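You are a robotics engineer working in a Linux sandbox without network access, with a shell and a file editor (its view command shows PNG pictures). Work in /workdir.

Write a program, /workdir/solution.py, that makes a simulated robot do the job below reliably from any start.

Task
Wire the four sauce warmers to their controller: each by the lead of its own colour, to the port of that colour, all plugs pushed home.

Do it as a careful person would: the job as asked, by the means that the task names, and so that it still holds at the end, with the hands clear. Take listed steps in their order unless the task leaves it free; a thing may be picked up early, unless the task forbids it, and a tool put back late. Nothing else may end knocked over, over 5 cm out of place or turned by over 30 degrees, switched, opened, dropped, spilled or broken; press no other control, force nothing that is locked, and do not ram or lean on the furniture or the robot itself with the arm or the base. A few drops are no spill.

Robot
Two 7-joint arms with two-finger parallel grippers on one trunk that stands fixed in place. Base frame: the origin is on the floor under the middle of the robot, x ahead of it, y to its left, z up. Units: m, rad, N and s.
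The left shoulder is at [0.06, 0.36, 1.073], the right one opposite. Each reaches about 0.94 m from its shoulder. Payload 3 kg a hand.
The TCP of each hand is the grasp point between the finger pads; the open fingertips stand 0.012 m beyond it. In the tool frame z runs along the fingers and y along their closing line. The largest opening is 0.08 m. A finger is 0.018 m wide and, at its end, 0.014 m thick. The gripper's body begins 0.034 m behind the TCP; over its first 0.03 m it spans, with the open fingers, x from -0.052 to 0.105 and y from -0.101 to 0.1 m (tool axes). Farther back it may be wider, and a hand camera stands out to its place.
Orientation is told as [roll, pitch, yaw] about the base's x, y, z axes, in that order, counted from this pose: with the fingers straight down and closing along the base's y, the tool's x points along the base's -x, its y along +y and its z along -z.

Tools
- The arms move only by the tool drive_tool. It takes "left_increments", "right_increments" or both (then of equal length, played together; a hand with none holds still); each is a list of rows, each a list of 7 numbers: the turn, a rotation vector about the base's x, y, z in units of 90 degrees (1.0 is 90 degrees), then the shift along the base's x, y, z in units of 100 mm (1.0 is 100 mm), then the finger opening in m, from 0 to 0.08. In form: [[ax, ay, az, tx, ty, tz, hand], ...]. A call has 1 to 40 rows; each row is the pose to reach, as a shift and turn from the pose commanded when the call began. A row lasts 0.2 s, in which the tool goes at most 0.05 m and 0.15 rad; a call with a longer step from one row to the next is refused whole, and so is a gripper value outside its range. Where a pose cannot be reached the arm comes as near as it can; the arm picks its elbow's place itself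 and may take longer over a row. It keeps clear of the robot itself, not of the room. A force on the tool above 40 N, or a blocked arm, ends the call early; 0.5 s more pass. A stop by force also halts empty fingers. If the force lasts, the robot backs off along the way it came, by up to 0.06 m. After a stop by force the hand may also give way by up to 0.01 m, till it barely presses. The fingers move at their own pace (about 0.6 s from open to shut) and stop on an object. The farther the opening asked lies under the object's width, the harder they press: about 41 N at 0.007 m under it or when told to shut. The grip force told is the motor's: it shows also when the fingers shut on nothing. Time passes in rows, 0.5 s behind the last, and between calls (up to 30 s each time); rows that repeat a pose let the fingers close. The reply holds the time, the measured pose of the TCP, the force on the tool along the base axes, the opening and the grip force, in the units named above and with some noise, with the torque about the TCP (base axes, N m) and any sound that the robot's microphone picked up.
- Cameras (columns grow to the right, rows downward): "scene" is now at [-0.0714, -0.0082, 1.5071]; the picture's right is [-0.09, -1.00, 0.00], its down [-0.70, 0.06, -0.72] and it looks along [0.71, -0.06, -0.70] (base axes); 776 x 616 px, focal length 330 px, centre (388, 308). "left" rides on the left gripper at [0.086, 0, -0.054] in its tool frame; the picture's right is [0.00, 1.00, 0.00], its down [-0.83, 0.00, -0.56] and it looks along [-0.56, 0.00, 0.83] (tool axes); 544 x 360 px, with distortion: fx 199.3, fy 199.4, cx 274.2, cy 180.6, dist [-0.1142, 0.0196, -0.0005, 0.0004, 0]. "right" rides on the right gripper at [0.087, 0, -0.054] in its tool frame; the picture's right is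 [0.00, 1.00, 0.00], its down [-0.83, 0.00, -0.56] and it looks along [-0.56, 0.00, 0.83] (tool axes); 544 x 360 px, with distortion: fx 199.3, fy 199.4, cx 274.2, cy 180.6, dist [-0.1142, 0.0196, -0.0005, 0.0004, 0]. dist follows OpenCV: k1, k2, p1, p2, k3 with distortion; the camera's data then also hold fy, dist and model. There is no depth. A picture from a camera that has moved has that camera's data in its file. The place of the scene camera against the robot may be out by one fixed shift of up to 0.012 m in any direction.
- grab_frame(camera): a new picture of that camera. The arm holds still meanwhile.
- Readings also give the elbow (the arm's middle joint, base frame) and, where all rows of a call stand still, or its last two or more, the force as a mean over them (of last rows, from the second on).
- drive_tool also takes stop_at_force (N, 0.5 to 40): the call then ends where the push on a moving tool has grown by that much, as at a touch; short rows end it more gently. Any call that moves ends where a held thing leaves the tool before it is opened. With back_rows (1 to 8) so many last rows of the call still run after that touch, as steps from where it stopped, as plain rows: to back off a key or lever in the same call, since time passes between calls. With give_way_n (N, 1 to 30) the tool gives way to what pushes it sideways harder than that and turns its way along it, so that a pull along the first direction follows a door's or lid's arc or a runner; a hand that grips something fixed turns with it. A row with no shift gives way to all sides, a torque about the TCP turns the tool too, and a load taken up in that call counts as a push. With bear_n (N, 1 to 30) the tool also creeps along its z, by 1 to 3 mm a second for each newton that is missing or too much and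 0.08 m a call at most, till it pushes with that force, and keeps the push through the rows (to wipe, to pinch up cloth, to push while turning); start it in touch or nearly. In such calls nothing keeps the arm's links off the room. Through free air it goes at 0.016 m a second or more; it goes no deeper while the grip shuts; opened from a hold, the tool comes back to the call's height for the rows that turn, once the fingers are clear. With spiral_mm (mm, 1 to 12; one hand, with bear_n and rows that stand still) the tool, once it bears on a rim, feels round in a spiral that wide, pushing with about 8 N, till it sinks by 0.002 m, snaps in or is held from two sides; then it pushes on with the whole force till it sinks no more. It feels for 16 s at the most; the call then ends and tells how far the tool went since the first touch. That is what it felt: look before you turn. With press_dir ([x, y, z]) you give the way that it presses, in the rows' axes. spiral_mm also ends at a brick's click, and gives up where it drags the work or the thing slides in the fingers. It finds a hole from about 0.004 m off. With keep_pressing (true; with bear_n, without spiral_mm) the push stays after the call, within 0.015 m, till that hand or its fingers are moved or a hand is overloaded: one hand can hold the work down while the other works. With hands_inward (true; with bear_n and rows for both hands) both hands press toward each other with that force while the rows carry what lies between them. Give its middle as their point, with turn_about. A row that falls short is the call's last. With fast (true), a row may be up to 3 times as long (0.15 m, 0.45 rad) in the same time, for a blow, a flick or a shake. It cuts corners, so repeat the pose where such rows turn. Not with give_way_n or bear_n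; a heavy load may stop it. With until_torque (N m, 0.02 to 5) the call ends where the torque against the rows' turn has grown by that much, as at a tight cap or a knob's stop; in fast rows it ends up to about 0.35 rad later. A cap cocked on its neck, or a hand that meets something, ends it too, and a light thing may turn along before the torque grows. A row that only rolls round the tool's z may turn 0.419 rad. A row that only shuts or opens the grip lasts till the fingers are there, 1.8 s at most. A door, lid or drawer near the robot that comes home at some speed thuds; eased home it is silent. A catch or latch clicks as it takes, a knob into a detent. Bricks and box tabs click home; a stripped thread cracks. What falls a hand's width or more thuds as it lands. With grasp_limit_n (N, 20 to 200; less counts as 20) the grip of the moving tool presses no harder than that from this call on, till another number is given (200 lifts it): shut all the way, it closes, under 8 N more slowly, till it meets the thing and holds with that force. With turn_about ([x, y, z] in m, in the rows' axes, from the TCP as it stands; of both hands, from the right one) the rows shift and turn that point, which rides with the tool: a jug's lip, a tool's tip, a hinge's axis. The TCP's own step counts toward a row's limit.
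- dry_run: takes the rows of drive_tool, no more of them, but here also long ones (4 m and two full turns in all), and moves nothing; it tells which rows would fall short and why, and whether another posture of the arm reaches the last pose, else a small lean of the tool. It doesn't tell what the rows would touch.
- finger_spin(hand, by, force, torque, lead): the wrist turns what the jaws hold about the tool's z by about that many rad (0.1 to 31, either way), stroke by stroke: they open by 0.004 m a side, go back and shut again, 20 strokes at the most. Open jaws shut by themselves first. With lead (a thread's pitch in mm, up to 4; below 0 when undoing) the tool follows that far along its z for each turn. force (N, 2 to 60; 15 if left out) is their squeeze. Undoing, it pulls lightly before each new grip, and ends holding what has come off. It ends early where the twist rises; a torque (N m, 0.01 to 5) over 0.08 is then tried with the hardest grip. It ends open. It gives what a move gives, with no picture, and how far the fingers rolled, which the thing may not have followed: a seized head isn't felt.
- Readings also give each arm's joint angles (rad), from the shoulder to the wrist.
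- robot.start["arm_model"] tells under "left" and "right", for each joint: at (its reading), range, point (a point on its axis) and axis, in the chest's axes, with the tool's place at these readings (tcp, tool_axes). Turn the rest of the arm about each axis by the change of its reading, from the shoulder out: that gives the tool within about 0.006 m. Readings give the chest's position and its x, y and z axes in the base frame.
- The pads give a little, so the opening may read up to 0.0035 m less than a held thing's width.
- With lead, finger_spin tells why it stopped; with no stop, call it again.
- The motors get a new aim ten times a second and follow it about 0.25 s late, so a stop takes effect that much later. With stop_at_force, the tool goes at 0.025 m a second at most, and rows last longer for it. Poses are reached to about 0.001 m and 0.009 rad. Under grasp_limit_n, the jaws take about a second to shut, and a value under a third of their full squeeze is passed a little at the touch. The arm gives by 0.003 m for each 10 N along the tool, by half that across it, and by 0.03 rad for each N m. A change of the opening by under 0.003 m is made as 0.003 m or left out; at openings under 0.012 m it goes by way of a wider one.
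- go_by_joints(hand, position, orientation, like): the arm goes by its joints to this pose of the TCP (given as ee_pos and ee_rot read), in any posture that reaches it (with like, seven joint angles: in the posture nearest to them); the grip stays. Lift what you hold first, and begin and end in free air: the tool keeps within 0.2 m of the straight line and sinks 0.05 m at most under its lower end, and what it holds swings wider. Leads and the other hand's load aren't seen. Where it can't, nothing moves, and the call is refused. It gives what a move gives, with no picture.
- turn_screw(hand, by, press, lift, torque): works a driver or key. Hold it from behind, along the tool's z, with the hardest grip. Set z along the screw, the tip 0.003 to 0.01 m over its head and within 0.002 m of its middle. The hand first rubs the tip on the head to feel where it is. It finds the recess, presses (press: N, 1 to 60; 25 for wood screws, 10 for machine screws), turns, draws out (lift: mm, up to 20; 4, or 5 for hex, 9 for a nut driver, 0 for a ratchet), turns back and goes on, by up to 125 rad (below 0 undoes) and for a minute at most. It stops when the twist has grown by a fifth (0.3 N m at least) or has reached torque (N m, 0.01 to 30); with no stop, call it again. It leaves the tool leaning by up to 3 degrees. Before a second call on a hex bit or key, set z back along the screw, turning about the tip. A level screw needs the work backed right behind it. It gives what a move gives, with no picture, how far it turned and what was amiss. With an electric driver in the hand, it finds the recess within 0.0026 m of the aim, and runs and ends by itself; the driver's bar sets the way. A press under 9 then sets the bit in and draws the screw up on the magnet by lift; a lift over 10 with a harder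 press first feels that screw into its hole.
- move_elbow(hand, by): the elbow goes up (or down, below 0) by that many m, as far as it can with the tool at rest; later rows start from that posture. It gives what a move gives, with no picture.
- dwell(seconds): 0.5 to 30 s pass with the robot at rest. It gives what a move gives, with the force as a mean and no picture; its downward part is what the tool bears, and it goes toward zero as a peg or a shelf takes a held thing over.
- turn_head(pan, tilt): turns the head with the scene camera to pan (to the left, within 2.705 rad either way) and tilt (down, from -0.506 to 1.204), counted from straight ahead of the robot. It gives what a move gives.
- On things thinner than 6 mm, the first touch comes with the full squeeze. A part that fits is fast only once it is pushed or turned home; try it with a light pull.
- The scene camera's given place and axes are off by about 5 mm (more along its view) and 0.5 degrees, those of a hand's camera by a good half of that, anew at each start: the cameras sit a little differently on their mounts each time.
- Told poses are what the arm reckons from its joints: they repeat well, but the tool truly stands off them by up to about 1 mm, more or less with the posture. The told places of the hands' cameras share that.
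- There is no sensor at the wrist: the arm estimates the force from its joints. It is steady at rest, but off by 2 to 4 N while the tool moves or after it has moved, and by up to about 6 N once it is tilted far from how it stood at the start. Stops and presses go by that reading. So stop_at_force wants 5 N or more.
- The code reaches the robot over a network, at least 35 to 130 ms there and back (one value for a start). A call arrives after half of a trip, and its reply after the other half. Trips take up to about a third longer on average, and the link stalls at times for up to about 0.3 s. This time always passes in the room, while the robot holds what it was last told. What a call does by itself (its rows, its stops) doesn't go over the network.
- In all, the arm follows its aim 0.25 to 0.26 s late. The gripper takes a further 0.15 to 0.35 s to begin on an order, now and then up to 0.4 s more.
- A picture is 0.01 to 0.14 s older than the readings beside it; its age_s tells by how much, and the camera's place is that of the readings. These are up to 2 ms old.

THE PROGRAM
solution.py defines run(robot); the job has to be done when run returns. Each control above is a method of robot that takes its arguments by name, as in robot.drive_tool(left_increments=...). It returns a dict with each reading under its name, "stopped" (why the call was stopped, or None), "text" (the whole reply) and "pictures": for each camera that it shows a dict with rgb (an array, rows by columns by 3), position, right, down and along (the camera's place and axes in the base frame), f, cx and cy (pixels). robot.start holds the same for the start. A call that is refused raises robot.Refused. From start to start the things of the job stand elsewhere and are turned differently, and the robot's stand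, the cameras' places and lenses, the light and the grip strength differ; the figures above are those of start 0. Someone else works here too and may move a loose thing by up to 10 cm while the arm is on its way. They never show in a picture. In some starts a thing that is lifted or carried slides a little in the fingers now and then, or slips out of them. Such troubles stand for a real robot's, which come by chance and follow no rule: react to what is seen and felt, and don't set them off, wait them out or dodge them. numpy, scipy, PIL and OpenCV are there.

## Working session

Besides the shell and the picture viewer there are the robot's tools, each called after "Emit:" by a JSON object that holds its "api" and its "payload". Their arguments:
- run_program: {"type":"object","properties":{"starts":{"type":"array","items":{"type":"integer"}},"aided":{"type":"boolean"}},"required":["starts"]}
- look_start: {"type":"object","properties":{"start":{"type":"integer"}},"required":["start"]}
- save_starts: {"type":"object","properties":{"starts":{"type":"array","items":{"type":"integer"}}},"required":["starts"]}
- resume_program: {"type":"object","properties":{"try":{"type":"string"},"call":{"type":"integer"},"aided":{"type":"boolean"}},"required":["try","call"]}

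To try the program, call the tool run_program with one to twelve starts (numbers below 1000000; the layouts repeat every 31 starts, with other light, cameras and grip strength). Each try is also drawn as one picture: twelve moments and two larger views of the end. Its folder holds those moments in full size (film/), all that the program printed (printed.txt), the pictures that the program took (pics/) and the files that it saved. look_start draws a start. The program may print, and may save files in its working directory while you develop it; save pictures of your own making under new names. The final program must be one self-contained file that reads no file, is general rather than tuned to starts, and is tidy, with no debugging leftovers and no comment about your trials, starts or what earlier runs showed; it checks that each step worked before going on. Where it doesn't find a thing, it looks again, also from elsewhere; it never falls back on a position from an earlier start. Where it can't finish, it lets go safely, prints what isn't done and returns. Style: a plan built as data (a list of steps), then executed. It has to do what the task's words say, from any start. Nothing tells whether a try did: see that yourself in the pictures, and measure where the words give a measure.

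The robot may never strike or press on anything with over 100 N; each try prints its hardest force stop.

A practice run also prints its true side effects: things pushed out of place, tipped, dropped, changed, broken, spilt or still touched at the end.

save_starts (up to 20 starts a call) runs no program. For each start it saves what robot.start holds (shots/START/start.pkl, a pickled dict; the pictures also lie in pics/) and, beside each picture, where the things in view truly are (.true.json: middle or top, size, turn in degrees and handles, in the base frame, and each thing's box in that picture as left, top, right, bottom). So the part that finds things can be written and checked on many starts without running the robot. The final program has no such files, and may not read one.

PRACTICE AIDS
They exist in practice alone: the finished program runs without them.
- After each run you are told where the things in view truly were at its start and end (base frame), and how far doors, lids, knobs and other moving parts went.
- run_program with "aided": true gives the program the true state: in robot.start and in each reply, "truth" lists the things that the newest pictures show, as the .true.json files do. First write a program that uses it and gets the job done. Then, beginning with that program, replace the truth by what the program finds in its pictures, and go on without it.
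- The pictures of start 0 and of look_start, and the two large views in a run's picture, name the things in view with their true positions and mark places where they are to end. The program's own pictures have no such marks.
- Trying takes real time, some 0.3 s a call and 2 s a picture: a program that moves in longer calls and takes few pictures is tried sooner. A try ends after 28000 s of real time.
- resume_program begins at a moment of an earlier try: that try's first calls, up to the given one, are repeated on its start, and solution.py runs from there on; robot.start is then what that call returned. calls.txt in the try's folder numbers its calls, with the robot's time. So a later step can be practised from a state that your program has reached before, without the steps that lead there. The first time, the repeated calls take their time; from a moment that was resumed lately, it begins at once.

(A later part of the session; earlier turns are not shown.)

```bash
cd /workdir/dev; sed -n 1,420p p6_job.py
```

```text
# ---------------------------------------------------------------- the job

class Job:
    """The robot's skills. Each checks what it did and raises Trouble if it went wrong."""

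    def __init__(self, robot):
        self.arms = [Arm(robot, hand) for hand in HANDS]
        self.bench = Bench()
        self.tries = collections.Counter()      # of each means, since a plug was last picked up
        self.cleared = collections.Counter()    # tries at moving plugs out of the way of each socket
        self.relaid = collections.defaultdict(list)     # where each socket's plug was laid down for a better hold
        self.pressed = collections.Counter()    # tries at pressing each socket's plug home
        self.watched = None                     # the point last looked at closely
        self.surveyed = False                   # nothing was touched since the last survey

    # -------- getting about

    def overhead(self, pose):
        return pose.at_height(max(pose.position[2], self.bench.table_z + TRAVEL_HEIGHT))

    def rise(self, arm):
        """Go straight up, clear of the boxes."""
        top = self.overhead(arm.pose)
        if top.position[2] > arm.pose.position[2] + 0.01:
            arm.haul(top) if arm.hold else arm.go(top, 0.025)

    def cross(self, arm, goal, opening=None):
        """Go with an empty hand to over a pose, above the boxes' heads."""
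        self.rise(arm)
        if opening is not None:
            arm.asked_opening = opening
        arm.go(self.overhead(goal))

    def travel(self, arm, goal, opening=None):
        """The same, with the other arm out of the way."""
        self.stand_clear(arm)
        self.cross(arm, goal, opening)

    def carry_to(self, arm, goal):
        """Bring the held plug over a pose, low down and round the fronts of the boxes."""
        bench, goal = self.bench, arm.unwound(goal)
        for back in np.arange(0.0, 0.2, 0.02):
            track = np.linspace(arm.pose.position, goal.shifted(-back).position, 20)[3:-2]
            track[:, 2] = bench.table_z
            if bench.from_boxes(track).min() > 0.015:
                break
        for corner in [goal.shifted(-back), goal] if back else [goal]:
            for height in CARRY_HEIGHTS:
                first, last = (pose.at_height(bench.table_z + height) for pose in (arm.pose, corner))
                if bench.room(first.steps_to(last, 0.015), 2 * PLUG_HALF_WIDTH) > 0.009:
                    break
            note('carry', height, back)
            arm.haul(first)
            arm.haul(last)

    def descend(self, arm, goal):
        if np.linalg.norm(goal.position - arm.pose.position) > 0.003 and arm.feel(goal) > 0.004:
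            raise Trouble(f"the {arm.hand} hand met something on its way down")

    def park(self, arm):
        rest = Pose(self.bench.at_height((0.47, 0.42 * arm.side), 0.27), 0.0, 0.0)
        if np.linalg.norm(arm.pose.position - rest.position) > 0.02:
            self.cross(arm, rest)
            arm.straighten()

    def stand_clear(self, working=None):
        for arm in self.arms:
            if arm is not working:
                self.park(arm)

    # -------- looking

    def overlook(self, arm, shift=(0.0, 0.0, 0.0)):
        """Bring a hand high over its half of the table."""
        place = self.bench.at_height((0.6, 0.2), 0.24) + shift
        self.cross(arm, Pose(place * [1, arm.side, 1], 0.0, 0.0), 0.08)

    def calibrate(self):
        """Learn each hand camera's colour cast, and its true place on the tool from two fits that agree.

        The fingertips have to show against the bare table, not against the dark boxes.
        """
        for arm in self.arms:
            aims = []
            for shift in VANTAGE_SHIFTS:
                self.overlook(arm, np.add(shift, (-0.11, 0.0, 0.0)))
                arm.go(replace(arm.pose, tilt=-0.3))
                views = [arm.look()]
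                arm.grip(0.035)
                mount = calibrate_mount([*views, arm.look()])
                if mount is not None:
                    arm.eye.mount = mount
                    aims.append(carry(mount, 0.15 * UP))
                    if any(np.linalg.norm(aim - aims[-1]) < 0.0005 for aim in aims[:-1]):
                        break
            self.overlook(arm)
            arm.eye.cast = measure_cast(arm.look(), self.bench.table_z)

    def survey(self, colour=None):
        """Find the boxes and the loose plugs; looks from elsewhere while a box or a plug of the colour is missing."""
        bench, views = self.bench, []

        def complete():
            return colour is None or len(bench.plugs_of(colour)) == bench.loose_count(colour)

        if self.surveyed and colour and complete():
            return
        self.watched = None
        for round_, shift in enumerate(VANTAGE_SHIFTS):
            for arm in sorted(self.arms, key=lambda arm: abs(arm.pose.position[1])):
                self.overlook(arm, shift)
                views.append(arm.look())
            for name in (CONTROLLER, *COLOURS):
                bench.update_box(name, views[-2:], (0.6, 1.05, -0.65, 0.65), 0.005)
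            if len(bench.boxes) > len(COLOURS):
                bench.edge = bench.edge or find_table_edge(views, bench.table_z)
                bench.update_plugs(views)
                self.surveyed = True
                if round_ > 0 or complete():
                    return
        raise Trouble("not all the boxes were found")

    def feel_table(self):
        """Measure the table's height with a light touch on a bare spot."""
        bench = self.bench
        middle = Plug(None, bench.boxes[CONTROLLER].origin - [0.12, 0, 0], 0.0)
        for place in bench.free_places(middle, lambda place: place.yaw == 0):
            pose = Pose(bench.at_height(place.origin, 0.0), 0.0)
            if bench.room([pose.shifted(up=0.014)], 0.0) > 0.015:
                arm = max(self.arms, key=lambda arm: arm.spare_reach(pose))
                self.travel(arm, pose, 0.0)
                arm.touch(pose, 0.025)
                bench.table_z = np.clip(carry(arm.pose.place, finger_points(0.0))[:, 2].min(),
                                        BENCH_HEIGHT - 0.012, BENCH_HEIGHT + 0.012)
                self.surveyed = False
                return

    def look_closely(self, point):
        """Look straight down on the things round a point, unless that was just done."""
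        if self.watched is None or np.linalg.norm(point - self.watched) > 0.06:
            pose = self.overhead(Pose(point, 0.0, 0.0).shifted(0.03))
            arm = max(self.arms, key=lambda arm: arm.spare_reach(pose))
            self.travel(arm, arm.within_reach(pose), 0.08)
            self.bench.update_near(arm.look(), point)
            self.watched = point

    def look_under_edge(self, colour):
        """Where a plug of this colour hangs in front of the table; None if none does."""
        bench, views = self.bench, []
        for arm in self.arms:
            poses = [Pose(bench.at_edge(y * arm.side), 0.0, 0.0).shifted(-0.17, up=0.03) for y in (0.1, 0.3)]
            self.travel(arm, poses[0], 0.08)
            for pose in poses:
                arm.go(pose)
                views.append(arm.look())
            arm.go(poses[0])
        rough = find_hanging(views, colour, bench.at_edge(0.0) - [0.01, 0.0, 0.2], [0.06, 0.65, 0.2], 0.005)
        return None if rough is None else find_hanging(views, colour, rough, [0.01] * 3, 0.001)

    def inspect(self, socket):
        """Look at a socket from near by and note whether its plug is home."""
        bench = self.bench
        for _ in range(3):
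            plug = bench.plug_at(socket)
            pose = Pose(bench.at_height(plug.origin, 0.125), plug.yaw, 0.1).shifted(-0.03)
            if bench.room([pose], 0.08) < 0.02:
                pose = self.overhead(pose)
            arm = min(self.serving(socket), key=lambda arm: np.linalg.norm(arm.pose.position - pose.position))
            if arm.spare_reach(pose) < 0.01:
                pose = arm.within_reach(self.overhead(pose))
            self.travel(arm, pose, 0.08)
            self.descend(arm, pose)
            view = arm.look()
            if bench.update_box(socket.box, [view], around(plug.origin, 0.13)):
                gap = measure_seat([view], bench.boxes[socket.box], socket.colour)
                note('seat', socket, gap, socket in bench.felt_home)
                allowed = 0.0055 if socket in bench.felt_home else 0.0025
                (bench.filled.discard if gap is None else bench.filled.add)(socket)
                (bench.home.add if gap is not None and gap < allowed else bench.home.discard)(socket)
                return
            self.survey()
        raise Trouble(f"{socket} isn't in sight")

    # -------- taking hold

    def cheapest(self, options, preferred=(), bias=1.0):
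        """Of (cost, pose, detail) options the best that an arm can reach, as (cost, arm, pose, detail)."""
        ranked = [(cost + bias * (arm not in preferred) + 10 * max(0.0, 0.03 - arm.spare_reach(pose)), arm, pose, detail)
                  for (cost, pose, detail), arm in itertools.product(options, self.arms)
                  if min(arm.spare_reach(pose), arm.spare_reach(self.overhead(pose))) > 0.003]
        out_of_reach = set()
        for option in sorted(ranked, key=lambda option: option[0]):
            _, arm, pose, _ = option
            posture = arm, round(wrap(pose.yaw) / 0.5), pose.tilt
            if posture not in out_of_reach:
                self.stand_clear(arm)
                if arm.can_follow([self.overhead(pose), pose]):
                    return option
                out_of_reach.add(posture)
        return None

    def take(self, plug, takers, bias=1.0):
        """Pick up a plug and return the arm. One that can't be had yet is worked into the open instead."""
        bench, tries = self.bench, self.tries
        self.look_closely(plug.origin)
        near = [other for other in bench.loose
                if other.colour == plug.colour and np.linalg.norm(other.origin - plug.origin) < 0.025]
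        if not near:
            raise Trouble(f"the {plug.colour} plug isn't where it seemed to be")
        plug = near[0]
        penalties = {kind: 2.0 * tries[kind] for kind in ("direct", "sliding")}
        options = [(cost, grasp.pose(plug), grasp) for cost, grasp in bench.grasps_for(plug, penalties)]
        choice = self.cheapest(options, takers, bias)
        note('take', plug, *((choice[0], choice[1].hand, choice[3]) if choice else ()))
        if choice and choice[0] < 3.8 + 2 * tries["towing"] + 2 * tries["raking"]:
            _, arm, _, grasp = choice
            tries[grasp.kind] += 1
            self.pick_up(arm, plug, grasp)
            tries.clear()
            return arm
        tries["direct"] = tries["sliding"] = 0
        if bench.from_boxes(plug.origin) < 0.07 and tries["raking"] <= tries["towing"]:
            tries["raking"] += 1
            self.rake(plug)
        else:
            tries["towing"] += 1
            self.draw_out(bench.trace(plug), plug.origin, PLUG_TAIL)
        return None

    def pick_up(self, arm, plug, grasp):
        """Take a plug by the sides of its body."""
        bench = self.bench
        hover = grasp.pose(plug).shifted(up=0.04)
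        self.travel(arm, hover, grasp.opening)
        self.descend(arm, hover)
        seen, agreeing = fit_plug([bench.views[-1], arm.look()], plug, [0.003, 0.003, 0.002, 0.15, 0.08])
        note('hover', seen, agreeing)
        if agreeing < 0.4 or np.linalg.norm((seen.origin - plug.origin)[:2]) > 0.006:
            raise Trouble(f"the {plug.colour} plug isn't where it was")
        raised = max(0.0, seen.origin[2] - bench.table_z - PLUG_HALF_WIDTH - 0.0015)
        plug = replace(seen, origin=bench.at_height(seen.origin, PLUG_HALF_WIDTH + raised))
        entry = grasp.entry_pose(plug)
        arm.haul(entry.shifted(up=0.04)) if grasp.entry else arm.go(entry.shifted(up=0.025), 0.01)
        if arm.feel(entry, enough=0.006) > 0.006:
            raise Trouble(f"the fingers met something beside the {plug.colour} plug")
        if grasp.entry:
            arm.feel(grasp.pose(plug).at_height(arm.pose.position[2] + 0.0005))
        self.shut_on(arm, plug, grasp)
        offset = turned("ZX", [arm.pose.yaw, arm.pose.roll]).T @ (plug.origin - arm.pose.position)
        arm.hold = Hold(plug.colour, offset * [1, 0, 1], grasp.tilt, grasp.backward, sure=not grasp.entry)
        note('hold', arm.hold.offset * 1000, arm.opening)
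        bench.loose = bench.others(plug)
        bench.views = [view.without([plug_corners(plug)]) for view in bench.views]
        if grasp.entry:
            arm.haul(entry.at_height(arm.pose.position[2] + 0.003))

    def shut_on(self, arm, plug, grasp):
        """Shut the fingers on a plug. If it stands on an edge, they lean over to get at its sides."""
        arm.grip(0.0)
        for roll in (0.35, -0.35):
            leaning = replace(grasp, roll=roll).pose(plug)
            if (0.0135 < arm.opening < 0.018 and abs(roll - grasp.roll) > 0.2
                    and self.bench.room([leaning], grasp.opening) > 0.001):
                note('on edge', arm.opening, roll)
                arm.grip(grasp.opening)
                arm.feel(leaning)
                arm.grip(0.0)
        if not 0.0105 < arm.opening < 0.0135:
            note('opening', arm.opening)
            arm.grip(grasp.opening)
            raise Trouble(f"the fingers didn't shut on the {plug.colour} plug")

    def put_down(self, arm, takers, course=(), margin=0.03, suits=lambda place: True):
        """Lay the held plug on a free place off a lead's course, a margin within the reach of a taker."""
        bench, hold = self.bench, arm.hold

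        def in_reach(place):
            return (suits(place) and arm.spare_reach(hold.pose(place)) > 0.01
                    and max(taker.spare_reach(Grasp().pose(place)) for taker in takers) > margin)

        for place in bench.free_places(hold.plug(arm.pose), in_reach, course):
            pose = hold.pose(place)
            if (bench.room([pose, Grasp().pose(place)], FINGER_GAP) > 0.008
                    and bench.room_from_loose([pose, Grasp().pose(place)], FINGER_GAP, place) > 0.005):
                note('put', place, bench.exposure(place, course), bench.clutter(place))
                self.carry_to(arm, pose)
                if arm.feel(pose, 6.0, 0.006) > 0.015:
                    raise Trouble(f"the {hold.colour} plug didn't get down to the table")
                self.let_go(arm)
                return place
        raise Trouble(f"there is no free place for the {hold.colour} plug")

    def let_go(self, arm):
        arm.grip(FINGER_GAP)
        arm.hold = None
        arm.go(arm.pose.shifted(up=0.03), 0.01)

    def draw_out(self, spots, end, beyond):
        """Pinch a lead at one of its spots and tow it just over the table, so that its plug comes into the open.

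        The spots lead back to the end, where the plug lies or the lead gets out of sight;
        beyond is the length of lead from the first spot on.
        """
        bench = self.bench
        choice = self.cheapest(bench.pinches_for(spots))
        if choice is None:
            raise Trouble("there is no room to pinch the lead")
        _, arm, pinch, index = choice
        lifted = pinch.shifted(up=TOW_HEIGHT)
        goals = bench.tow_goals(lifted, end, beyond + TRACE_STEP * index, spots[0].colour)
        goal = next((goal for goal in goals if arm.spare_reach(goal) > 0.01), None)
        note('tow', choice[0], arm.hand, pinch, index, goal)
        if goal is None:
            raise Trouble(f"there is no room to draw the {spots[0].colour} lead out")
        self.travel(arm, pinch, FINGER_GAP)
        if not arm.touch(pinch, 0.005):
            raise Trouble("the fingers met something beside the lead")
        arm.nudge(0.0007 * UP)
        arm.grip(0.0)
        note('pinched', arm.opening, arm.pose.position * 1000)
        try:
            if not THINNEST < arm.opening < 0.0045:
                raise Trouble("the fingers didn't shut on the lead")
            arm.haul(lifted)
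            arm.haul(goal)
            arm.feel(goal.at_height(pinch.position[2] + 0.004))
        finally:
            self.let_go(arm)

    def take_hanging(self, colour, point):
        """Reach for a plug that hangs in front of the table, and bring it up. Returns the arm, if one gets there."""
        arms = sorted(self.arms, key=lambda arm: -arm.side * point[1])
        for arm, turn in itertools.product(arms, REACHING_TURNS):
            way = self.bench.way_under_edge(Pose(point, -turn * arm.side, REACHING_TILT))
            self.stand_clear()
            if way and arm.can_follow([self.overhead(way[0]), *way]):
                break
        else:
            return None
        note('reach', arm.hand, *way)
        self.travel(arm, way[0], 0.06)
        try:
            for pose in way:
                arm.go(pose, 0.02)
            arm.grip(0.0)
            note('caught', arm.opening)
            if arm.opening < 0.009:
                arm.grip(0.06)
                raise Trouble(f"the fingers missed the hanging {colour} plug")
            arm.hold = Hold(colour, -FINGERTIP * UP, 0.0, backward=True, sure=False)
        finally:
            for pose in [*way[-3::-1], replace(way[0], tilt=0.0)]:
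                arm.go(pose, 0.02)
        return arm

    def hoist(self, arm, point):
        """Peel the held lead off the table and lift it over a point till it hangs free of the others."""
        top = arm.within_reach(replace(arm.pose, position=self.bench.at_height(point, HOIST_HEIGHT), roll=0.0))
        for pose in (self.overhead(arm.pose), top.at_height(self.bench.table_z + 0.6 * LEAD_LENGTH), top):
            arm.haul(pose)
        arm.shake()
        note('hoisted', arm.pose, arm.force)

    def pass_across(self, giver, taker):
        """Turn a hoisted lead's plug upright, and let the other hand pinch the lead just under it.

        Returns the arm that holds the lead in the end.
        """
        plug = Plug(giver.hold.colour, self.bench.at_edge(0.0) + [0.08, 0.0, HOIST_HEIGHT - 0.05], taker.side * math.pi / 2)
        upright = giver.hold.pose(plug).swung(plug.origin, -math.pi / 2 * leftward(plug.yaw))
        pinch = Pose(plug.origin - PASSING_GRIP * UP, -plug.yaw, math.pi / 2)
        giver.go(giver.within_reach(replace(giver.pose, yaw=upright.yaw)))
        ways = {giver: [giver.pose, upright], taker: [replace(pinch, tilt=TILT).shifted(-0.35), pinch.shifted(-0.12)]}
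        if giver.hold.backward or not all(arm.can_follow(way, 0.08) for arm, way in ways.items()):
            return giver
        taker.grip(0.05)
        try:
            for arm, way in ways.items():
                for pose in way:
                    arm.go(pose, 0.025)
            for ahead in (0.0, 0.012, -0.012):
                taker.go(pinch.shifted(ahead), 0.01)
                taker.grip(0.0)
                note('passing', taker.opening, ahead)
                if THINNEST < taker.opening < 0.0045:
                    taker.hold = Hold(plug.colour, np.array([PASSING_GRIP, 0.0, -0.007]), 0.0, least_opening=THINNEST)
                    giver.hold = None
                    giver.grip(0.04)
                    note('passed', bool(taker.look()))
                    return taker
                taker.grip(0.05)
            return giver
        finally:
            for arm in sorted(ways, key=lambda arm: arm.is_holding):
                arm.go(arm.pose.shifted(-0.1), 0.02)
                arm.go(ways[arm][0], 0.025)
                if not arm.is_holding:
                    self.park(arm)

    def lay_aside(self, arm):
        """Lower a hanging lead onto the arm's end of the table, in a bend with both plugs outward."""
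        bench, side = self.bench, arm.side
        first, *others = [Pose(bench.at_place(inward, side * outward, height), side * yaw)
                          for inward, outward, height, yaw in WAITING_COURSE]
        arm.haul(arm.within_reach(first.at_height(arm.pose.position[2])))
        for pose in [first, *others]:
            arm.go(arm.within_reach(pose), 0.015)
        self.put_down(arm, [arm], suits=lambda place: side * place.yaw > 1.2)

    def knob_way(self, arm, warmer):
        """Poses that lead a hand to a warmer's knob from its own side, clear of the other arm, and on to tip it."""
        front = Pose(self.bench.at_height(warmer.origin, 0.0), warmer.yaw)
        knob = front.shifted(POT_SETBACK, up=POT[-1][1])
        for turn, tilt in KNOB_GRIPS:
            grip = replace(knob, yaw=knob.yaw - turn * arm.side, tilt=tilt)
            above = self.overhead(grip)
            way = [arm.within_reach(replace(above, position=above.position + [-0.02, 0.1 * arm.side, 0.0])), above,
                   grip, grip.swung(front.shifted(REAR_FEET).position, TIPPING * leftward(warmer.yaw))]
```

```bash
cd /workdir/dev; sed -n 420,810p p6_job.py
```

```text
                   grip, grip.swung(front.shifted(REAR_FEET).position, TIPPING * leftward(warmer.yaw))]
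            if arm.spare_reach(way[-1]) > 0.005 and arm.can_follow(way, 0.05):
                return way
        raise Trouble("the warmer's knob can't be reached")

    @contextlib.contextmanager
    def tipping(self, arm, warmer):
        """Take a warmer by its knob and lean it back on its rear feet; afterwards let it down again."""
        beside, above, grip, leaning = self.knob_way(arm, warmer)
        with contextlib.ExitStack() as undo:
            undo.callback(self.park, arm)
            self.cross(arm, beside, KNOB_GAP)
            undo.callback(arm.go, beside)
            arm.go(above)
            undo.callback(arm.go, above, 0.01)
            self.descend(arm, grip)
            undo.callback(arm.grip, KNOB_GAP)
            arm.grip(0.0)
            note('knob', arm.pose, arm.opening)
            if abs(arm.opening - KNOB_WIDTH) > 0.003:
                raise Trouble("the fingers didn't shut on the warmer's knob")
            undo.callback(arm.follow, grip, 0.003)
            arm.go(leaning, 0.003)
            note('tipped', arm.pose, arm.force, arm.opening)
            if abs(arm.opening - KNOB_WIDTH) > 0.003:
                raise Trouble("the warmer's knob slipped out of the fingers")
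            yield

    def rake(self, plug):
        """Draw a plug a little toward the robot with shut fingers."""
        pose = self.bench.rake_for(plug)
        arm = max(self.arms, key=lambda arm: arm.spare_reach(pose))
        note('rake', pose, self.bench.room([pose], 0.0))
        if self.bench.room([pose], 0.0) < 0:
            raise Trouble(f"there is no room behind the {plug.colour} plug")
        self.travel(arm, pose, 0.0)
        if arm.feel(pose, enough=0.006) > 0.006:
            raise Trouble(f"the fingers didn't get behind the {plug.colour} plug")
        arm.feel(arm.pose.shifted(-0.035), 10.0)
        arm.go(arm.pose.shifted(0.004), 0.01)

    # -------- plugging in

    def serving(self, socket):
        """The arms that reach a socket."""
        pose = plain_hold(socket.colour).pose(self.bench.plug_at(socket))
        arms = sorted(self.arms, key=lambda arm: -arm.spare_reach(pose))
        return arms[:1] + [arm for arm in arms[1:] if arm.spare_reach(pose) > 0.015]

    def fits(self, arm, socket):
        """Whether the arm can plug in as it holds the plug now."""
        hold = arm.hold
        if hold.backward or not hold.sure or arm not in self.serving(socket):
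            return False
        room, roll, _ = self.bench.approach_for(socket, hold)
        best_room, best_roll, _ = self.bench.approach_for(socket, plain_hold(hold.colour))
        return (room > min(0.002, best_room - 0.002) and abs(roll) < abs(best_roll) + 0.25
                and arm.spare_reach(hold.pose(self.bench.plug_at(socket), roll)) > 0.005)

    def line_up(self, arm, socket):
        """Bring the held plug in front of a socket, measuring both on the way. Returns the roll."""
        bench = self.bench
        for _ in range(4):
            room, roll, gap = bench.approach_for(socket, arm.hold)
            if room < -0.004:
                raise Trouble(f"there is no room for the hand at {socket}")
            aim = bench.plug_at(socket, gap)
            pose = arm.hold.pose(aim, roll).shifted(up=0.055)
            self.carry_to(arm, pose)
            self.descend(arm, pose)
            view = arm.look().without([plug_corners(arm.hold.plug(arm.pose))])
            if not bench.update_box(socket.box, [view]):
                note('box not seen from 55')
                self.rise(arm)
                bench.update_box(socket.box, [arm.look()], around(bench.boxes[socket.box].origin, 0.13))
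            elif np.linalg.norm(bench.plug_at(socket, gap).origin - aim.origin) < 0.008:
                bench.update_boxes_near(view, aim.origin)
                self.descend(arm, arm.hold.pose(bench.plug_at(socket, gap), roll))
                self.check_hold(arm, socket, roll)
                return roll
        raise Trouble(f"{socket} isn't in sight")

    def check_hold(self, arm, socket, roll):
        """See how the plug sits in the fingers now, and level it as far as there is room."""
        bench, hold, view = self.bench, arm.hold, arm.look()
        rear, front = measure_rear(view, hold), measure_front(view, hold)
        note('slip', rear, front, arm.opening)
        if rear is None or max(abs(rear), abs(front)) > 0.007 or not arm.is_holding:
            raise Trouble(f"the {hold.colour} plug isn't properly in the fingers")
        pitch = (front - rear) / (2 * PLUG_HALF_LENGTH)
        pitch -= np.clip(pitch / 2, -0.03, 0.03)

        def room(hold):
            pose = hold.pose(bench.plug_at(socket), roll)
            return min(bench.room([pose], 2 * PLUG_HALF_WIDTH, socket), arm.spare_reach(pose), 0.003)

        arm.hold = max((hold.corrected(front, pitch, share) for share in (1.0, 0.5, 0.0)), key=room)
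        note('level', pitch, hold.tilt, arm.hold.tilt)

    def twists(self, arm, hold, socket):
        """How far the hand has room to roll about the plug in a socket, one way and the other."""
        def has_room(angle):
            pose = hold.pose(self.bench.plug_at(socket), arm.pose.roll + angle)
            return self.bench.room([pose], 2 * PLUG_HALF_WIDTH, socket) > 0.0 and arm.spare_reach(pose) > 0.0

        low, high = (max([angles[0], *itertools.takewhile(has_room, angles)], key=abs)
                     for angles in np.outer([-TWIST, TWIST], np.arange(1, 9) / 8))
        low = max(low, min(-TWIST / 2, high - TWIST))
        return low, min(high, low + TWIST)

    def push(self, arm, hold, socket, depth, firmly):
        """Work a plug into a socket from a depth, giving way sideways. Tells whether the pin went in.

        Twisted to and fro, the pin slides in under less force than would shift the box.
        """
        axes = turned("z", self.bench.plug_at(socket).yaw)
        start, idle = arm.pose.position - depth * axes[:, 0], arm.force
        twists = self.twists(arm, hold, socket)
        note('   twists', np.array(twists) * 100)
        force, stalls, since_snap = np.zeros(3), 0, 0
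        self.bench.felt_home.discard(socket)
        for _ in range(24):
            at_rim = depth < 0.002
            wanted = 8.0 if at_rim and not firmly else 11.0 + 2 * stalls
            shift = axes @ [np.clip((wanted + force[0]) / STIFFNESS, 0.0, 0.002),
                            *(force[1:] - np.clip(force[1:], -2.5, 2.5)) / (2 * STIFFNESS)]
            pressing = force[0] < -4 or not at_rim
            reply = arm.twist(hold, shift, twists) if pressing else arm.nudge(shift)
            progress = (arm.pose.position - start) @ axes[:, 0] - depth
            depth, force = depth + progress, (arm.force - idle) @ axes
            stalls = stalls + 1 if pressing and progress < 0.0004 else 0
            since_snap += "snap" in reply["text"] or since_snap > 0
            note('   push %.1f' % (depth * 1000), force, 'snap' if 'snap' in reply["text"] else '', '%.1f' % (1000 * (arm.pose.position - start)[2]))
            if reply["stopped"] or since_snap > 2 or stalls > (1 if at_rim else 3) or depth > PIN_LENGTH + 0.007:
                break
        if since_snap:
            self.bench.felt_home.add(socket)
        if not reply["stopped"]:
            arm.nudge(axes[:, 0] * min(force[0], 0.0) / STIFFNESS)
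        return depth > 0.002 or since_snap > 0

    def plug_in(self, arm, socket):
        """Push the held plug home, trying a little higher and lower if it meets the rim."""
        bench = self.bench
        roll = self.line_up(arm, socket)
        aim = bench.plug_at(socket, PIN_LENGTH + 0.003)
        for up, firmly in ((0.0, False), (-0.003, False), (0.003, False), (0.0, True), (-0.006, False), (0.006, False)):
            pose = arm.hold.pose(aim, roll).shifted(up=up)
            arm.go(pose.shifted(-0.002).at_height(arm.pose.position[2]), 0.004)
            arm.go(pose, 0.003)
            depth = (arm.pose.position - pose.position) @ heading(aim.yaw) - 0.003
            note('probe', up, turned('z', -aim.yaw) @ (arm.pose.position - pose.position) * 1000)
            if self.push(arm, arm.hold, socket, depth, firmly):
                self.let_go(arm)
                bench.filled.add(socket)
                return self.inspect(socket)
        arm.go(arm.pose.shifted(-0.008), 0.004)
        raise Trouble(f"the plug doesn't go into {socket}")

    def press_home(self, socket):
        """Take hold of a plug that stands out of its socket, and push it in."""
        bench, arm, hold = self.bench, self.serving(socket)[0], plain_hold(socket.colour)
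        self.pressed[socket] += 1
        _, roll, _ = bench.approach_for(socket, hold)
        pose = hold.pose(bench.plug_at(socket, 0.005), roll)
        self.travel(arm, pose, FINGER_GAP)
        self.descend(arm, pose)
        arm.grip(0.0)
        if arm.opening > 0.009:
            self.push(arm, hold, socket, PIN_LENGTH - 0.005, True)
        self.let_go(arm)
        self.inspect(socket)

    # -------- deciding what to do next

    def fetch(self, socket):
        """Do one thing that brings a plug of its colour nearer to a socket."""
        bench = self.bench
        self.survey(socket.colour)
        for rough in bench.plugs_for(socket):
            self.look_closely(rough.origin)
            if bench.plugs_for(socket):
                break
        else:
            return self.retrieve(socket)
        plug, *others = bench.plugs_for(socket)
        if self.tries["towing"] % 3 == 2:       # this plug is hard to get at
            self.tries["towing"] += 1
            if not others:
                return self.uncover(socket)
            plug = others[0]
        blockers = [other for other in bench.others(plug)
                    if bench.from_edge(other.origin) > -0.005 and bench.in_the_way(socket, plug, other)]
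        note('fetch', socket, plug, *others, '| way', *blockers)
        if blockers and self.cleared[socket] < 4 and not self.tries["towing"]:
            self.cleared[socket] += 1
            takers = self.serving(socket.partner) if blockers[0].colour == socket.colour else self.arms
            if arm := self.take(blockers[0], self.arms):
                self.put_down(arm, takers, bench.course(socket, plug),
                              suits=lambda place: not bench.in_the_way(socket, plug, place))
            return
        arm = self.take(plug, self.serving(socket))
        if arm and self.fits(arm, socket):
            self.plug_in(arm, socket)
        elif arm:
            self.lay_afresh(arm, socket)

    def lay_afresh(self, arm, socket):
        """Lay a plug down for a better hold, each time somewhere else. If that goes on, look at the socket again."""
        places = self.relaid[socket]
        places.append(self.put_down(arm, self.serving(socket), margin=0.03 * min(len(places) + 1, 3), suits=lambda place: all(
            np.linalg.norm(place.origin - earlier.origin) > 0.05 for earlier in places[-3:])))
        if len(places) % 3 == 0:
            self.inspect(socket)

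    def retrieve(self, socket):
        """Get a plug back that is out of sight: it may hang over the table's edge."""
        bench = self.bench
        point = self.look_under_edge(socket.colour)
        note('hanging', Plug(socket.colour, point, 0) if point is not None else None)
        arm = None if point is None else self.take_hanging(socket.colour, point)
        if arm is None:
            return self.uncover(socket)
        anchor = bench.plug_at(socket.partner).origin
        self.put_down(arm, self.serving(socket), suits=lambda place: (
            socket.partner not in bench.filled or 0.18 < np.linalg.norm(place.origin - anchor) < 0.4))

    def uncover(self, socket):
        """Follow a lead from its seated plug, and draw the other one out by it."""
        bench = self.bench

        def trace():
            spots = bench.trace(bench.plug_at(socket.partner), LEAD_LENGTH - 0.03)
            spots = itertools.takewhile(lambda spot: bench.from_edge(spot.origin) > 0, spots)
            return [replace(spot, yaw=wrap(spot.yaw + math.pi)) for spot in spots][::-1]

        if socket.partner in bench.filled and len(trace()) > 10:
            self.look_closely(trace()[10].origin)
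            if (spots := trace()) and (self.tries["towing"] or not bench.plugs_for(socket)):
                return self.draw_out(spots, spots[0].origin, LEAD_LENGTH + PLUG_TAIL - TRACE_STEP * len(spots))
        if not bench.plugs_for(socket):
            raise Trouble(f"found no loose {socket.colour} plug")

    def recover(self):
        """Free the hands after trouble."""
        for arm in self.arms:
            if arm.is_holding:
                with contextlib.suppress(Trouble):
                    self.put_down(arm, self.arms)
            if arm.is_holding:
                with contextlib.suppress(Trouble):
                    arm.feel(arm.pose.at_height(self.bench.table_z + 0.016), 6.0)
            if arm.hold:
                self.let_go(arm)

    @contextlib.contextmanager
    def attempt(self):
        """One try at something; after trouble the hands are freed for the next."""
        try:
            yield
        except Trouble as trouble:
            note('TROUBLE', trouble)
            self.recover()
        finally:
            self.surveyed = False

    # -------- the steps of the plan

    def set_aside(self, colour):
        """Get a lead out to the nearer end of the table, so that the others aren't laid over it."""
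        bench = self.bench
        self.survey(colour)
        arm = max(self.arms, key=lambda arm: arm.side * bench.lead_middle(colour))
        for _ in range(5):
            self.survey(colour)
            inner = [plug for plug in bench.plugs_of(colour) if arm.side * bench.from_middle(plug.origin) < ASIDE]
            note('set aside', arm.hand, *bench.plugs_of(colour))
            if not inner:
                return
            with self.attempt():
                plug = min(inner, key=lambda plug: bench.from_edge(plug.origin))
                taker = self.take(plug, [arm])
                if taker is arm:
                    self.hoist(arm, bench.at_place(0.11, bench.from_middle(plug.origin) + 0.2 * arm.side))
                    self.lay_aside(arm)
                elif taker:
                    self.put_down(taker, [arm])

    def bring_over(self, colour):
        """Get a lead that waits at the far end of the table to the end where its warmer stands."""
        bench = self.bench
        taker, giver = sorted(self.arms, key=lambda arm: -arm.side * bench.from_middle(bench.boxes[colour].origin))
        for _ in range(4):
            self.survey(colour)
            far = [plug for plug in bench.plugs_of(colour) if giver.side * bench.from_middle(plug.origin) > ASIDE]
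            note('bring over', *far)
            if not far:
                return
            with self.attempt():
                plug = min(far, key=lambda plug: bench.from_edge(plug.origin))
                if self.take(plug, [giver]):
                    self.hoist(giver, bench.at_place(0.11, bench.from_middle(plug.origin) - 0.15 * giver.side))
                    self.lay_aside(self.pass_across(giver, taker))

    def free_lead(self, colour):
        """If a lead runs under a warmer, draw it out with one hand while the other tips the warmer back."""
        bench, draws = self.bench, 0
        for _ in range(5):
            self.survey(colour)
            warmer, hidden = bench.standing_on(colour)
            note('pinned', warmer, hidden)
            if warmer is None or draws == 2:
                return
            pusher, puller = sorted(self.arms, key=lambda arm: -arm.side * bench.from_middle(warmer.origin))
            with self.attempt():
                plug = min(bench.plugs_of(colour), key=lambda plug: bench.from_edge(plug.origin))
                taker = self.take(plug, [puller], 2.5)
                if taker is puller:
                    draws += 1
                    way = puller.side * np.clip(hidden + 0.06, 0.12, 0.36)
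                    goal = bench.at_place(0.12, bench.from_middle(plug.origin) + way, TRAVEL_HEIGHT)
                    try:
                        with self.tipping(pusher, warmer):
                            puller.haul(puller.pose.shifted(up=0.04))
                            puller.haul(replace(puller.pose, position=goal))
                    finally:
                        if puller.pose.position[2] < bench.table_z + 0.03:
                            self.let_go(puller)
                    self.put_down(puller, self.arms, suits=lambda place: pusher.side * bench.from_middle(place.origin) > 0.03)
                elif taker:
                    self.put_down(taker, [puller])

    def wire(self, colour):
        self.survey(colour)
        for socket in self.bench.sockets_for(colour):
            self.connect(socket)

    def connect(self, socket):
        """Get a plug of its colour home in a socket."""
        bench = self.bench
        self.tries.clear()
        for _ in range(12):
            if socket in bench.home or socket in bench.filled and self.pressed[socket] >= 3:
                break
            with self.attempt():
                self.press_home(socket) if socket in bench.filled else self.fetch(socket)
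        if socket not in bench.home:
            raise Trouble(f"no plug is home in {socket}")


def wiring_plan(job):
    """The steps of the job.

    The leads of the warmers on the left wait at the table's ends while the others are wired; on each side
    the inner warmer comes first. At last each socket is checked once more, and put right if need be.
    """
    bench = job.bench
    place = {colour: bench.from_middle(bench.boxes[colour].origin) for colour in COLOURS}
    colours = sorted(COLOURS, key=lambda colour: (place[colour] > 0, abs(place[colour])))
    sockets = [Socket(box, colour) for colour in colours for box in (CONTROLLER, colour)]
    return ([(job.feel_table,)]
            + [(job.set_aside, colour) for colour in colours if place[colour] > 0]
            + [(job.free_lead, colour) for colour in colours if place[colour] <= 0]
            + [(action, colour) for colour in colours
               for action in ((job.bring_over, job.wire) if place[colour] > 0 else (job.wire,))]
            + [(action, socket) for socket in sockets for action in (job.inspect, job.connect)])


def execute(plan):
    for action, *arguments in plan:
        try:
            note('STEP', action.__name__, *arguments)
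            action(*arguments)
        except Trouble as trouble:
            note('STEP TROUBLE', trouble)
            print(f"Trouble in the step {action.__name__}: {trouble}.")


def run(robot):
    job = Job(robot)
    execute([(job.calibrate,), (job.survey,)])
    if job.bench.edge:
        execute(wiring_plan(job))
    execute([(job.recover,), *((job.park, arm) for arm in job.arms)])
    undone = [str(Socket(box, colour)) for colour in COLOURS for box in (CONTROLLER, colour)
              if Socket(box, colour) not in job.bench.home]
    print(f"Not done: no plug is home in {', '.join(undone)}." if undone else "All eight plugs are home.")
```

```bash
cd /workdir/dev; cat p5_bench.py
```

```text
# ---------------------------------------------------------------- the table

@dataclass(frozen=True)
class Socket:
    box: str
    colour: str

    def __str__(self):
        return f"the {self.colour} port" if self.box == CONTROLLER else f"the {self.colour} warmer"

    @property
    def partner(self):
        """The socket for the other end of the lead."""
        return Socket(self.colour if self.box == CONTROLLER else CONTROLLER, self.colour)


class Bench:
    """What is known of the things on the table, and where that leaves room for a hand."""

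    def __init__(self):
        self.table_z = BENCH_HEIGHT
        self.edge = None            # two points on the table's near edge
        self.boxes = {}
        self.loose = []             # plugs that lie on the table
        self.filled = set()         # sockets with a plug in them
        self.felt_home = set()      # those of them where it was felt to go home
        self.home = set()           # those where it is seen to be home
        self.views = []             # the latest ones, with the boxes masked out

    def at_height(self, point, height):
        return np.array([point[0], point[1], self.table_z + height])

    def from_edge(self, point):
        """How far a point lies in from the table's near edge."""
        right, left = self.edge
        return point[0] - np.interp(point[1], [right[1], left[1]], [right[0], left[0]])

    def at_edge(self, y):
        return self.at_height((-self.from_edge((0.0, y)), y), 0.0)

    def at_place(self, inward, left, height=0.0):
        """The point so far in from the table's edge, to the left of the controller and over the table."""
        return self.at_edge(self.boxes[CONTROLLER].origin[1] + left) + [inward, 0.0, height]

    def from_middle(self, point):
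        """How far a point lies to the left of the controller."""
        return point[1] - self.boxes[CONTROLLER].origin[1]

    def from_boxes(self, points):
        return np.min([distance_from_box(box, points) for box in self.boxes.values()], axis=0)

    def plug_at(self, socket, gap=0.0):
        """A plug in line with a socket, a gap short of being home."""
        box = self.boxes[socket.box]
        origin = box.socket(socket.colour) - heading(box.yaw) * (PLUG_HALF_LENGTH + gap)
        return Plug(socket.colour, origin, box.yaw)

    def sockets_for(self, colour):
        """A lead's two sockets. The warmer comes first if the lead lies in front of it."""
        port, warmer = Socket(CONTROLLER, colour), Socket(colour, colour)
        ways = [abs(plug.origin[1] - self.boxes[colour].origin[1]) for plug in self.plugs_of(colour)]
        return (warmer, port) if ways and sum(ways) < 0.22 * len(ways) else (port, warmer)

    def onward(self, socket):
        """The way along the table from a socket to its partner."""
        return np.array([0.0, np.sign(self.plug_at(socket.partner).origin[1] - self.plug_at(socket).origin[1]), 0.0])

    def plugs_of(self, colour):
        return [plug for plug in self.loose if plug.colour == colour and self.from_edge(plug.origin) > -0.005]

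    def plugs_for(self, socket):
        """The loose plugs for a socket. The left plug suits the left socket; that leaves no loop in the lead."""
        plugs = self.plugs_of(socket.colour)
        left = leftward(sum(wrap(plug.yaw) for plug in plugs) / 2)
        return sorted(plugs, key=lambda plug: plug.origin @ left * self.onward(socket)[1])

    def trace(self, plug, length=0.6 * LEAD_LENGTH):
        return trace_lead(self.views, plug, length, self.table_z)

    def lead_middle(self, colour):
        """How far to the left of the controller a loose lead lies on the whole."""
        shifts = grid(np.arange(0.0, 0.22, 0.002), np.arange(-0.5, 0.5, 0.004), [LEAD_RADIUS])
        seen = seen_leads(self.views, [colour], self.at_place(0.0, 0.0) + shifts) ** 4
        return np.average(shifts[:, 1], weights=seen + 1e-9)

    def standing_on(self, colour):
        """The warmer that a loose lead runs under, if any, and the most of the lead's length that may lie there."""
        plugs, places = self.plugs_of(colour), [(LEAD_LENGTH, None)]
        if all(len(self.trace(plug, LEAD_LENGTH)) * TRACE_STEP < 0.85 * LEAD_LENGTH for plug in plugs):
            for plug, name in itertools.product(plugs, COLOURS):
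                points = skirt(self.boxes[name])
                points = points[seen_leads(self.views, [colour], points) > 0.6]
                places.append((np.linalg.norm(points - plug.origin, axis=1).min(initial=LEAD_LENGTH), self.boxes[name]))
        way, warmer = min(places, key=lambda place: place[0])
        return warmer, LEAD_LENGTH - 2 * way

    def apron(self, socket):
        """Points on the table under a plugged-in plug and the part of its lead that stands in the air."""
        plug = self.plug_at(socket)
        return self.at_height(plug.origin, PLUG_HALF_WIDTH) - np.outer(np.linspace(0, APRON, 9), heading(plug.yaw))

    def course(self, socket, plug):
        """Points along which the lead will roughly lie once this plug is in the socket."""
        apron = self.apron(socket)
        return np.vstack([apron, np.linspace(apron[-1], plug.origin - 0.18 * heading(plug.yaw), 25)])

    def in_the_way(self, socket, plug, other):
        """Whether another plug would be covered or pushed off the table if this one went into the socket."""
        apron = self.apron(socket)
        if other.colour != plug.colour:
            return distance_from_plug(other, apron).min() < 0.015
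        if self.from_edge(plug.origin) < min(EDGE_MARGIN, self.from_edge(other.origin)):
            return False
        return (distance_from_plug(other, self.course(socket, plug)).min() < 0.025
                or (apron[-1] - other.origin) @ heading(plug.yaw) > 0.06
                or self.from_edge(other.origin) < EDGE_MARGIN)

    def loose_count(self, colour):
        return 2 - sum(socket.colour == colour for socket in self.filled)

    def others(self, plug):
        return [other for other in self.loose
                if other.colour != plug.colour or np.linalg.norm(other.origin - plug.origin) > 0.012]

    # -------- taking in pictures

    def table_only(self, view):
        """The view without the boxes and the plugs that stick in them."""
        solids = [part for box in self.boxes.values() for part in box_outlines(box)]
        return view.without(solids + [plug_corners(self.plug_at(socket)) for socket in self.filled])

    def update_box(self, name, views, area=None, tolerance=0.0):
        """Find a box again where it was, else in the area. Tells whether it was seen.

        A place that is known is kept unless the new one differs by more than the tolerance.
        """
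        known = self.boxes.get(name)
        neighbours = [box for other, box in self.boxes.items() if other != name]

        def is_clear(points):
            return all(distance_from_box(other, points).min() > 0 for other in neighbours)

        def is_in_sight(box):
            return any(is_clear(np.linspace(view.camera[:3, 3], box.origin, 100)) for view in views)

        if known and not is_in_sight(known):
            return False
        found = self.refit(known, views) if known else []
        if area and not found:
            found = [box for box in find_boxes(views, name, area, self.table_z)
                     if is_clear(footprint(box)) and is_in_sight(box)]
        if found and not known:
            self.boxes[name] = found[0]
        elif found and np.linalg.norm(footprint(found[0])[:5] - footprint(known)[:5], axis=1).max() > tolerance:
            note('box', name, known, '->', found[0])
            self.boxes[name] = replace(found[0], colours=known.colours)
        return bool(found)

    def refit(self, box, views):
        """The box where it was, or pushed a little back, if the views show it there."""
        for back in (0.0, 0.007, 0.014):
            origin = self.at_height(box.origin + back * heading(box.yaw), SOCKET_HEIGHT)
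            fitted, agreeing = fit_box(views, replace(box, origin=origin), height_doubt=0.001)
            if agreeing > 0.5:
                return [fitted]
        return []

    def find_loose(self, views, colour, area):
        plugs = find_plugs(views, colour, area, self.table_z) if self.loose_count(colour) else []
        return [plug for plug in plugs if self.from_boxes(plug.origin) > 0.002][:self.loose_count(colour)]

    def update_plugs(self, views):
        """Find all loose plugs in front of the boxes."""
        self.views = [self.table_only(view) for view in views]
        middle = self.boxes[CONTROLLER].origin[1]
        area = (min(point[0] for point in self.edge) - 0.01, max(box.origin[0] for box in self.boxes.values()) + 0.03,
                middle - TABLE_END - 0.03, middle + TABLE_END + 0.03)
        self.loose = [plug for colour in COLOURS for plug in self.find_loose(self.views, colour, area)]

    def update_boxes_near(self, view, point):
        for name, box in list(self.boxes.items()):
            if distance_from_box(box, point) < 0.16:
                self.update_box(name, [view], tolerance=0.003)

    def update_near(self, view, point):
        """Take in a close view of the things round a point."""
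        self.update_boxes_near(view, point)
        view = self.table_only(view)
        self.views.append(view)
        self.loose = [plug for plug in self.loose if np.linalg.norm(plug.origin - point) > 0.085]
        for colour in COLOURS:
            for plug in self.find_loose([view], colour, around(point, 0.1)):
                self.loose = self.others(plug) + [plug]

    # -------- room and clutter

    def room(self, poses, opening, apart_from=None):
        """The least distance of the hand from the boxes and from the plugs that stick in them."""
        points = hand_at(poses, opening)
        gaps = [distance_from_box(box, points).min() for box in self.boxes.values()
                if min(np.linalg.norm(box.origin - pose.position) for pose in poses) < 0.35]
        gaps += [distance_from_plug(self.plug_at(socket, way), points + sag * UP).min()
                 for socket in self.filled - {apart_from} for way, sag in ((0.0, 0.0), (0.035, 0.008))]
        return min([points[:, :len(HAND_POINTS), 2].min() - self.table_z - 0.003, *gaps])

    def room_from_loose(self, poses, opening, plug):
        """The least distance of the hand from the loose plugs other than this one."""
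        points = hand_at(poses, opening).reshape(-1, 3)
        return min((distance_from_plug(other, points).min() for other in self.others(plug)), default=1.0)

    def covered(self, place, xs, ys, height, colours=tuple(COLOURS), views=None):
        """The share of a patch that leads cover. It is given in the frame of a plug or a spot."""
        points = carry(frame(turned("z", place.yaw), self.at_height(place.origin, height)), grid(xs, ys, [0.0]))
        return seen_leads(views or self.views, colours, points).mean()

    def finger_clutter(self, plug, grasp, views=None):
        """How far leads cover the table under the left and the right finger and on their way in."""
        spot = Plug(plug.colour, plug.origin + grasp.along * heading(plug.yaw), plug.yaw + grasp.turn)
        xs, ys = np.linspace(-0.01, 0.01, 9), np.linspace(0.008, grasp.opening / 2 + 0.015, 9)
        return [self.covered(spot, xs, side * ys, LEAD_RADIUS, views=views) for side in (1, -1)]

    # -------- choosing how to take hold

    def grasps_for(self, plug, penalties):
        """The ways of taking a plug that leave room for the hand, as (cost, grasp)."""
        views = [self.views[-1].without([plug_body(plug)])]
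        foreign = [colour for colour in COLOURS if colour != plug.colour]
        width = np.linspace(-0.005, 0.005, 5)
        options = []
        for along, turn in grid([0.0, -0.005, -0.01, 0.005, 0.01], GRASP_TURNS):
            beside = self.finger_clutter(plug, Grasp(along, turn), views)
            across = self.covered(plug, np.linspace(along - 0.01, PLUG_TIP, 15), width,
                                  2 * PLUG_HALF_WIDTH + LEAD_RADIUS, foreign, self.views[-1:])
            cost = 35 * abs(along) + 0.6 * (along > 0) + 25 * across
            options += [(cost + 10 * sum(beside), Grasp(along, turn)),
                        (cost + 0.2 + sum(beside) + 2 * min(beside), Grasp(along, turn, clearance=0.005))]
        for entry, turn in grid(GRASP_ENTRIES, [0.0, math.pi]):
            clutter = (sum(self.finger_clutter(plug, Grasp(entry, turn), views))
                       + self.covered(plug, entry + np.linspace(-0.01, 0.01, 9), width, LEAD_RADIUS, foreign, views))
            options.append((1.5 + 10 * abs(entry) + 6 * clutter, Grasp(0.0, turn, entry=entry)))
        options = [(cost + penalties[grasp.kind] + abs(math.sin(grasp.turn)) + grasp.backward * (0.3 if grasp.entry else 1)
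                    + (TILT - tilt) + 1.5 * abs(roll), replace(grasp, tilt=tilt, roll=roll))
                   for cost, grasp in options for tilt, roll in GRASP_LEANS]
        return self.with_room(plug, options)

    def with_room(self, plug, options):
        """The cheaper of these grasps that leave room for the hand; little room costs more."""
        kept, best = [], math.inf
        for cost, grasp in sorted(options, key=lambda option: option[0]):
            if cost > best + 1.5:
                break
            if grasp.reach > 0.0155:
                continue
            poses = [grasp.pose(plug), grasp.entry_pose(plug)] if grasp.entry else [grasp.pose(plug)]
            room = min(self.room(poses, grasp.opening), self.room_from_loose(poses, grasp.opening, plug) + 0.002)
            if room > 0.002:
                kept.append((cost + 150 * max(0.0, 0.006 - room), grasp))
                best = min(best, kept[-1][0])
        return kept

    def pinches_for(self, spots):
        """The ways of pinching a lead, best close behind its plug, as (cost, pose, index of the spot)."""
        options = []
        for index, spot in list(enumerate(spots))[3:-2:2]:
            if self.from_edge(spot.origin) > 0.012:
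                grasps = [Grasp(0.0, turn, 0.0, 0.0, -0.001) for turn in GRASP_TURNS]
                costs = [abs(math.sin(grasp.turn)) + 0.2 * abs(wrap(spot.yaw + grasp.turn)) + 0.03 * abs(index - 6)
                         + 15 * sum(self.finger_clutter(spot, grasp)) for grasp in grasps]
                lying = replace(spot, colour=None, origin=self.at_height(spot.origin, PLUG_HALF_WIDTH))
                options += [(cost, grasp.pose(lying), index) for cost, grasp in self.with_room(lying, zip(costs, grasps))]
        return options

    def rake_for(self, plug):
        """Where shut fingers come down behind a plug to draw it into the open."""
        box = min(self.boxes.values(), key=lambda box: distance_from_box(box, plug.origin))
        fingers, options = finger_points(0.0), []
        for turn, along, tilt, roll in grid([0.0, 0.25, -0.25, 0.5, -0.5], [-0.011, -0.02, 0.0],
                                            [TILT, 0.38], [0.0, 0.17, -0.17, 0.34, -0.34]):
            pose = Pose(plug.origin + along * heading(plug.yaw), box.yaw + turn, tilt, roll)
            pose = pose.shifted(0.01, up=self.table_z + 0.003 - carry(pose.place, fingers)[:, 2].min())
            while distance_from_plug(plug, carry(pose.place, fingers)).min() < 0.0025:
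                pose = pose.shifted(0.001)
            room = min(self.room([pose], 0.0), self.room_from_loose([pose], 0.0, plug) + 0.002)
            slant = abs(math.cos(plug.yaw - pose.yaw))
            cost = (0.4 * abs(turn) + 0.7 * slant + 15 * abs(along + 0.011) + 2 * (tilt - TILT) + abs(roll)
                    + 200 * max(0.0, 0.004 - room))
            options.append((cost, pose))
        return min(options, key=lambda option: option[0])[1]

    # -------- choosing where to go

    def exposure(self, plug, course=()):
        """How badly a plug would lie: near the edge, the boxes, other plugs, or leads that stand in the air."""
        leads = np.vstack([np.zeros((1, 3)), *course, *(self.apron(socket) for socket in self.filled)])
        track = plug.origin - np.outer([0.0, 0.04, 0.08], heading(plug.yaw))
        from_plugs = min((distance_from_plug(other, track).min() for other in self.loose), default=1.0)
        return (2 * max(0.0, 0.095 - self.from_edge(plug.origin)) + 2 * max(0.0, 0.07 - self.from_boxes(plug.origin))
                + 4 * max(0.0, 0.04 - from_plugs) + 8 * max(0.0, 0.035 - distance_from_plug(plug, leads).min()))

    def clutter(self, plug):
        """How far leads cover the table under and beside a place for a plug."""
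        xs = np.linspace(-0.024, 0.024, 13)
        return (self.covered(plug, xs, np.linspace(-0.008, 0.008, 5), LEAD_RADIUS)
                + self.covered(plug, xs, np.linspace(-0.03, 0.03, 16), LEAD_RADIUS))

    def free_places(self, plug, suits, course=()):
        """Places to move a plug to that suit the caller, the best first. Going pin first is best."""
        def effort(place):
            shift = (place.origin - plug.origin) * [1, 1, 0]
            return (0.6 * np.linalg.norm(shift) + max(0.0, -shift @ heading(plug.yaw))
                    + 0.03 * abs(wrap(place.yaw - plug.yaw)))

        def is_open(place):
            beside_the_boxes = abs(self.from_middle(place.origin)) > TABLE_END - 0.12
            return beside_the_boxes or place.origin[0] < self.boxes[CONTROLLER].origin[0] - 0.055

        corner = [max(point[0] for point in self.edge), self.boxes[CONTROLLER].origin[1]]
        places = [Plug(plug.colour, self.at_height(corner + spot[:2], PLUG_HALF_WIDTH), spot[2])
                  for spot in grid(np.arange(0.045, 0.23, 0.013), np.linspace(-0.66, 0.66, 89), np.linspace(-1.5, 1.5, 7))]
        places = (place for place in sorted(places, key=effort) if is_open(place) and suits(place))
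        costs = [(effort(place) + self.exposure(place, course), place) for place in itertools.islice(places, 2000)]
        likely = sorted(costs, key=lambda pair: pair[0])[:500]
        return [place for _, place in sorted(likely, key=lambda pair: pair[0] + self.clutter(pair[1]))]

    def tow_goals(self, pose, end, trailing, colour):
        """Poses to draw a pinched lead to, the best first. A length of it trails toward a point."""
        anchors = [self.plug_at(socket).origin for socket in self.filled if socket.colour == colour]
        goals = []
        for way, angle in grid([0.05, 0.08, 0.12, 0.16, 0.21], np.arange(24) * math.pi / 12):
            goal = replace(pose, position=pose.position + way * heading(angle))
            back = (end - goal.position) * [1, 1, 0]
            drawn = np.linalg.norm(back) - trailing
            plug = Plug(colour, self.at_height(end - drawn * back / np.linalg.norm(back), PLUG_HALF_WIDTH),
                        math.atan2(back[1], back[0]))
            if (self.from_edge(goal.position) > 0.02 and self.room(pose.steps_to(goal, 0.03), FINGER_GAP) > 0.002
                    and all(np.linalg.norm(goal.position - anchor) < LEAD_LENGTH - trailing - 0.02 for anchor in anchors)):
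                cost = self.exposure(plug) + self.clutter(plug) if drawn > 0.035 else 2 - 5 * drawn
                goals.append((cost + 0.3 * way, goal))
        return [goal for _, goal in sorted(goals, key=lambda goal: goal[0])]

    def way_under_edge(self, goal):
        """Poses that lead from above the table's edge to one below it; none if the hand would graze the top."""
        before = goal.shifted(-0.06)
        outside = replace(before, position=before.position - [self.from_edge(before.position) + 0.11, 0.0, -0.05])
        way = [replace(outside, tilt=TILT).at_height(self.table_z + 0.1), outside, before, goal]
        points = hand_at([pose for start, end in zip(way, way[1:]) for pose in start.steps_to(end, 0.02)], 0.06)
        points = points[np.abs(points[..., 2] - self.table_z + TOP_THICKNESS / 2) < TOP_THICKNESS / 2 + 0.015]
        return way if self.from_edge(points.T).max(initial=-1.0) < -0.01 else []

    def approach_for(self, socket, hold):
        """The best way in at a socket, as (room, roll about the plug, gap to come down at)."""
        options = []
        for roll, gap in grid(np.linspace(-0.6, 0.6, 13), [0.024, 0.016]):
            last, first = (hold.pose(self.plug_at(socket, way), roll) for way in (0.0, gap))
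            room = self.room([last, first, first.shifted(up=0.025), first.shifted(up=0.055)], 2 * PLUG_HALF_WIDTH, socket)
            options.append((abs(roll) - 10 * gap + 200 * max(0.0, 0.003 - room), room, roll, gap))
        return min(options)[1:]
```

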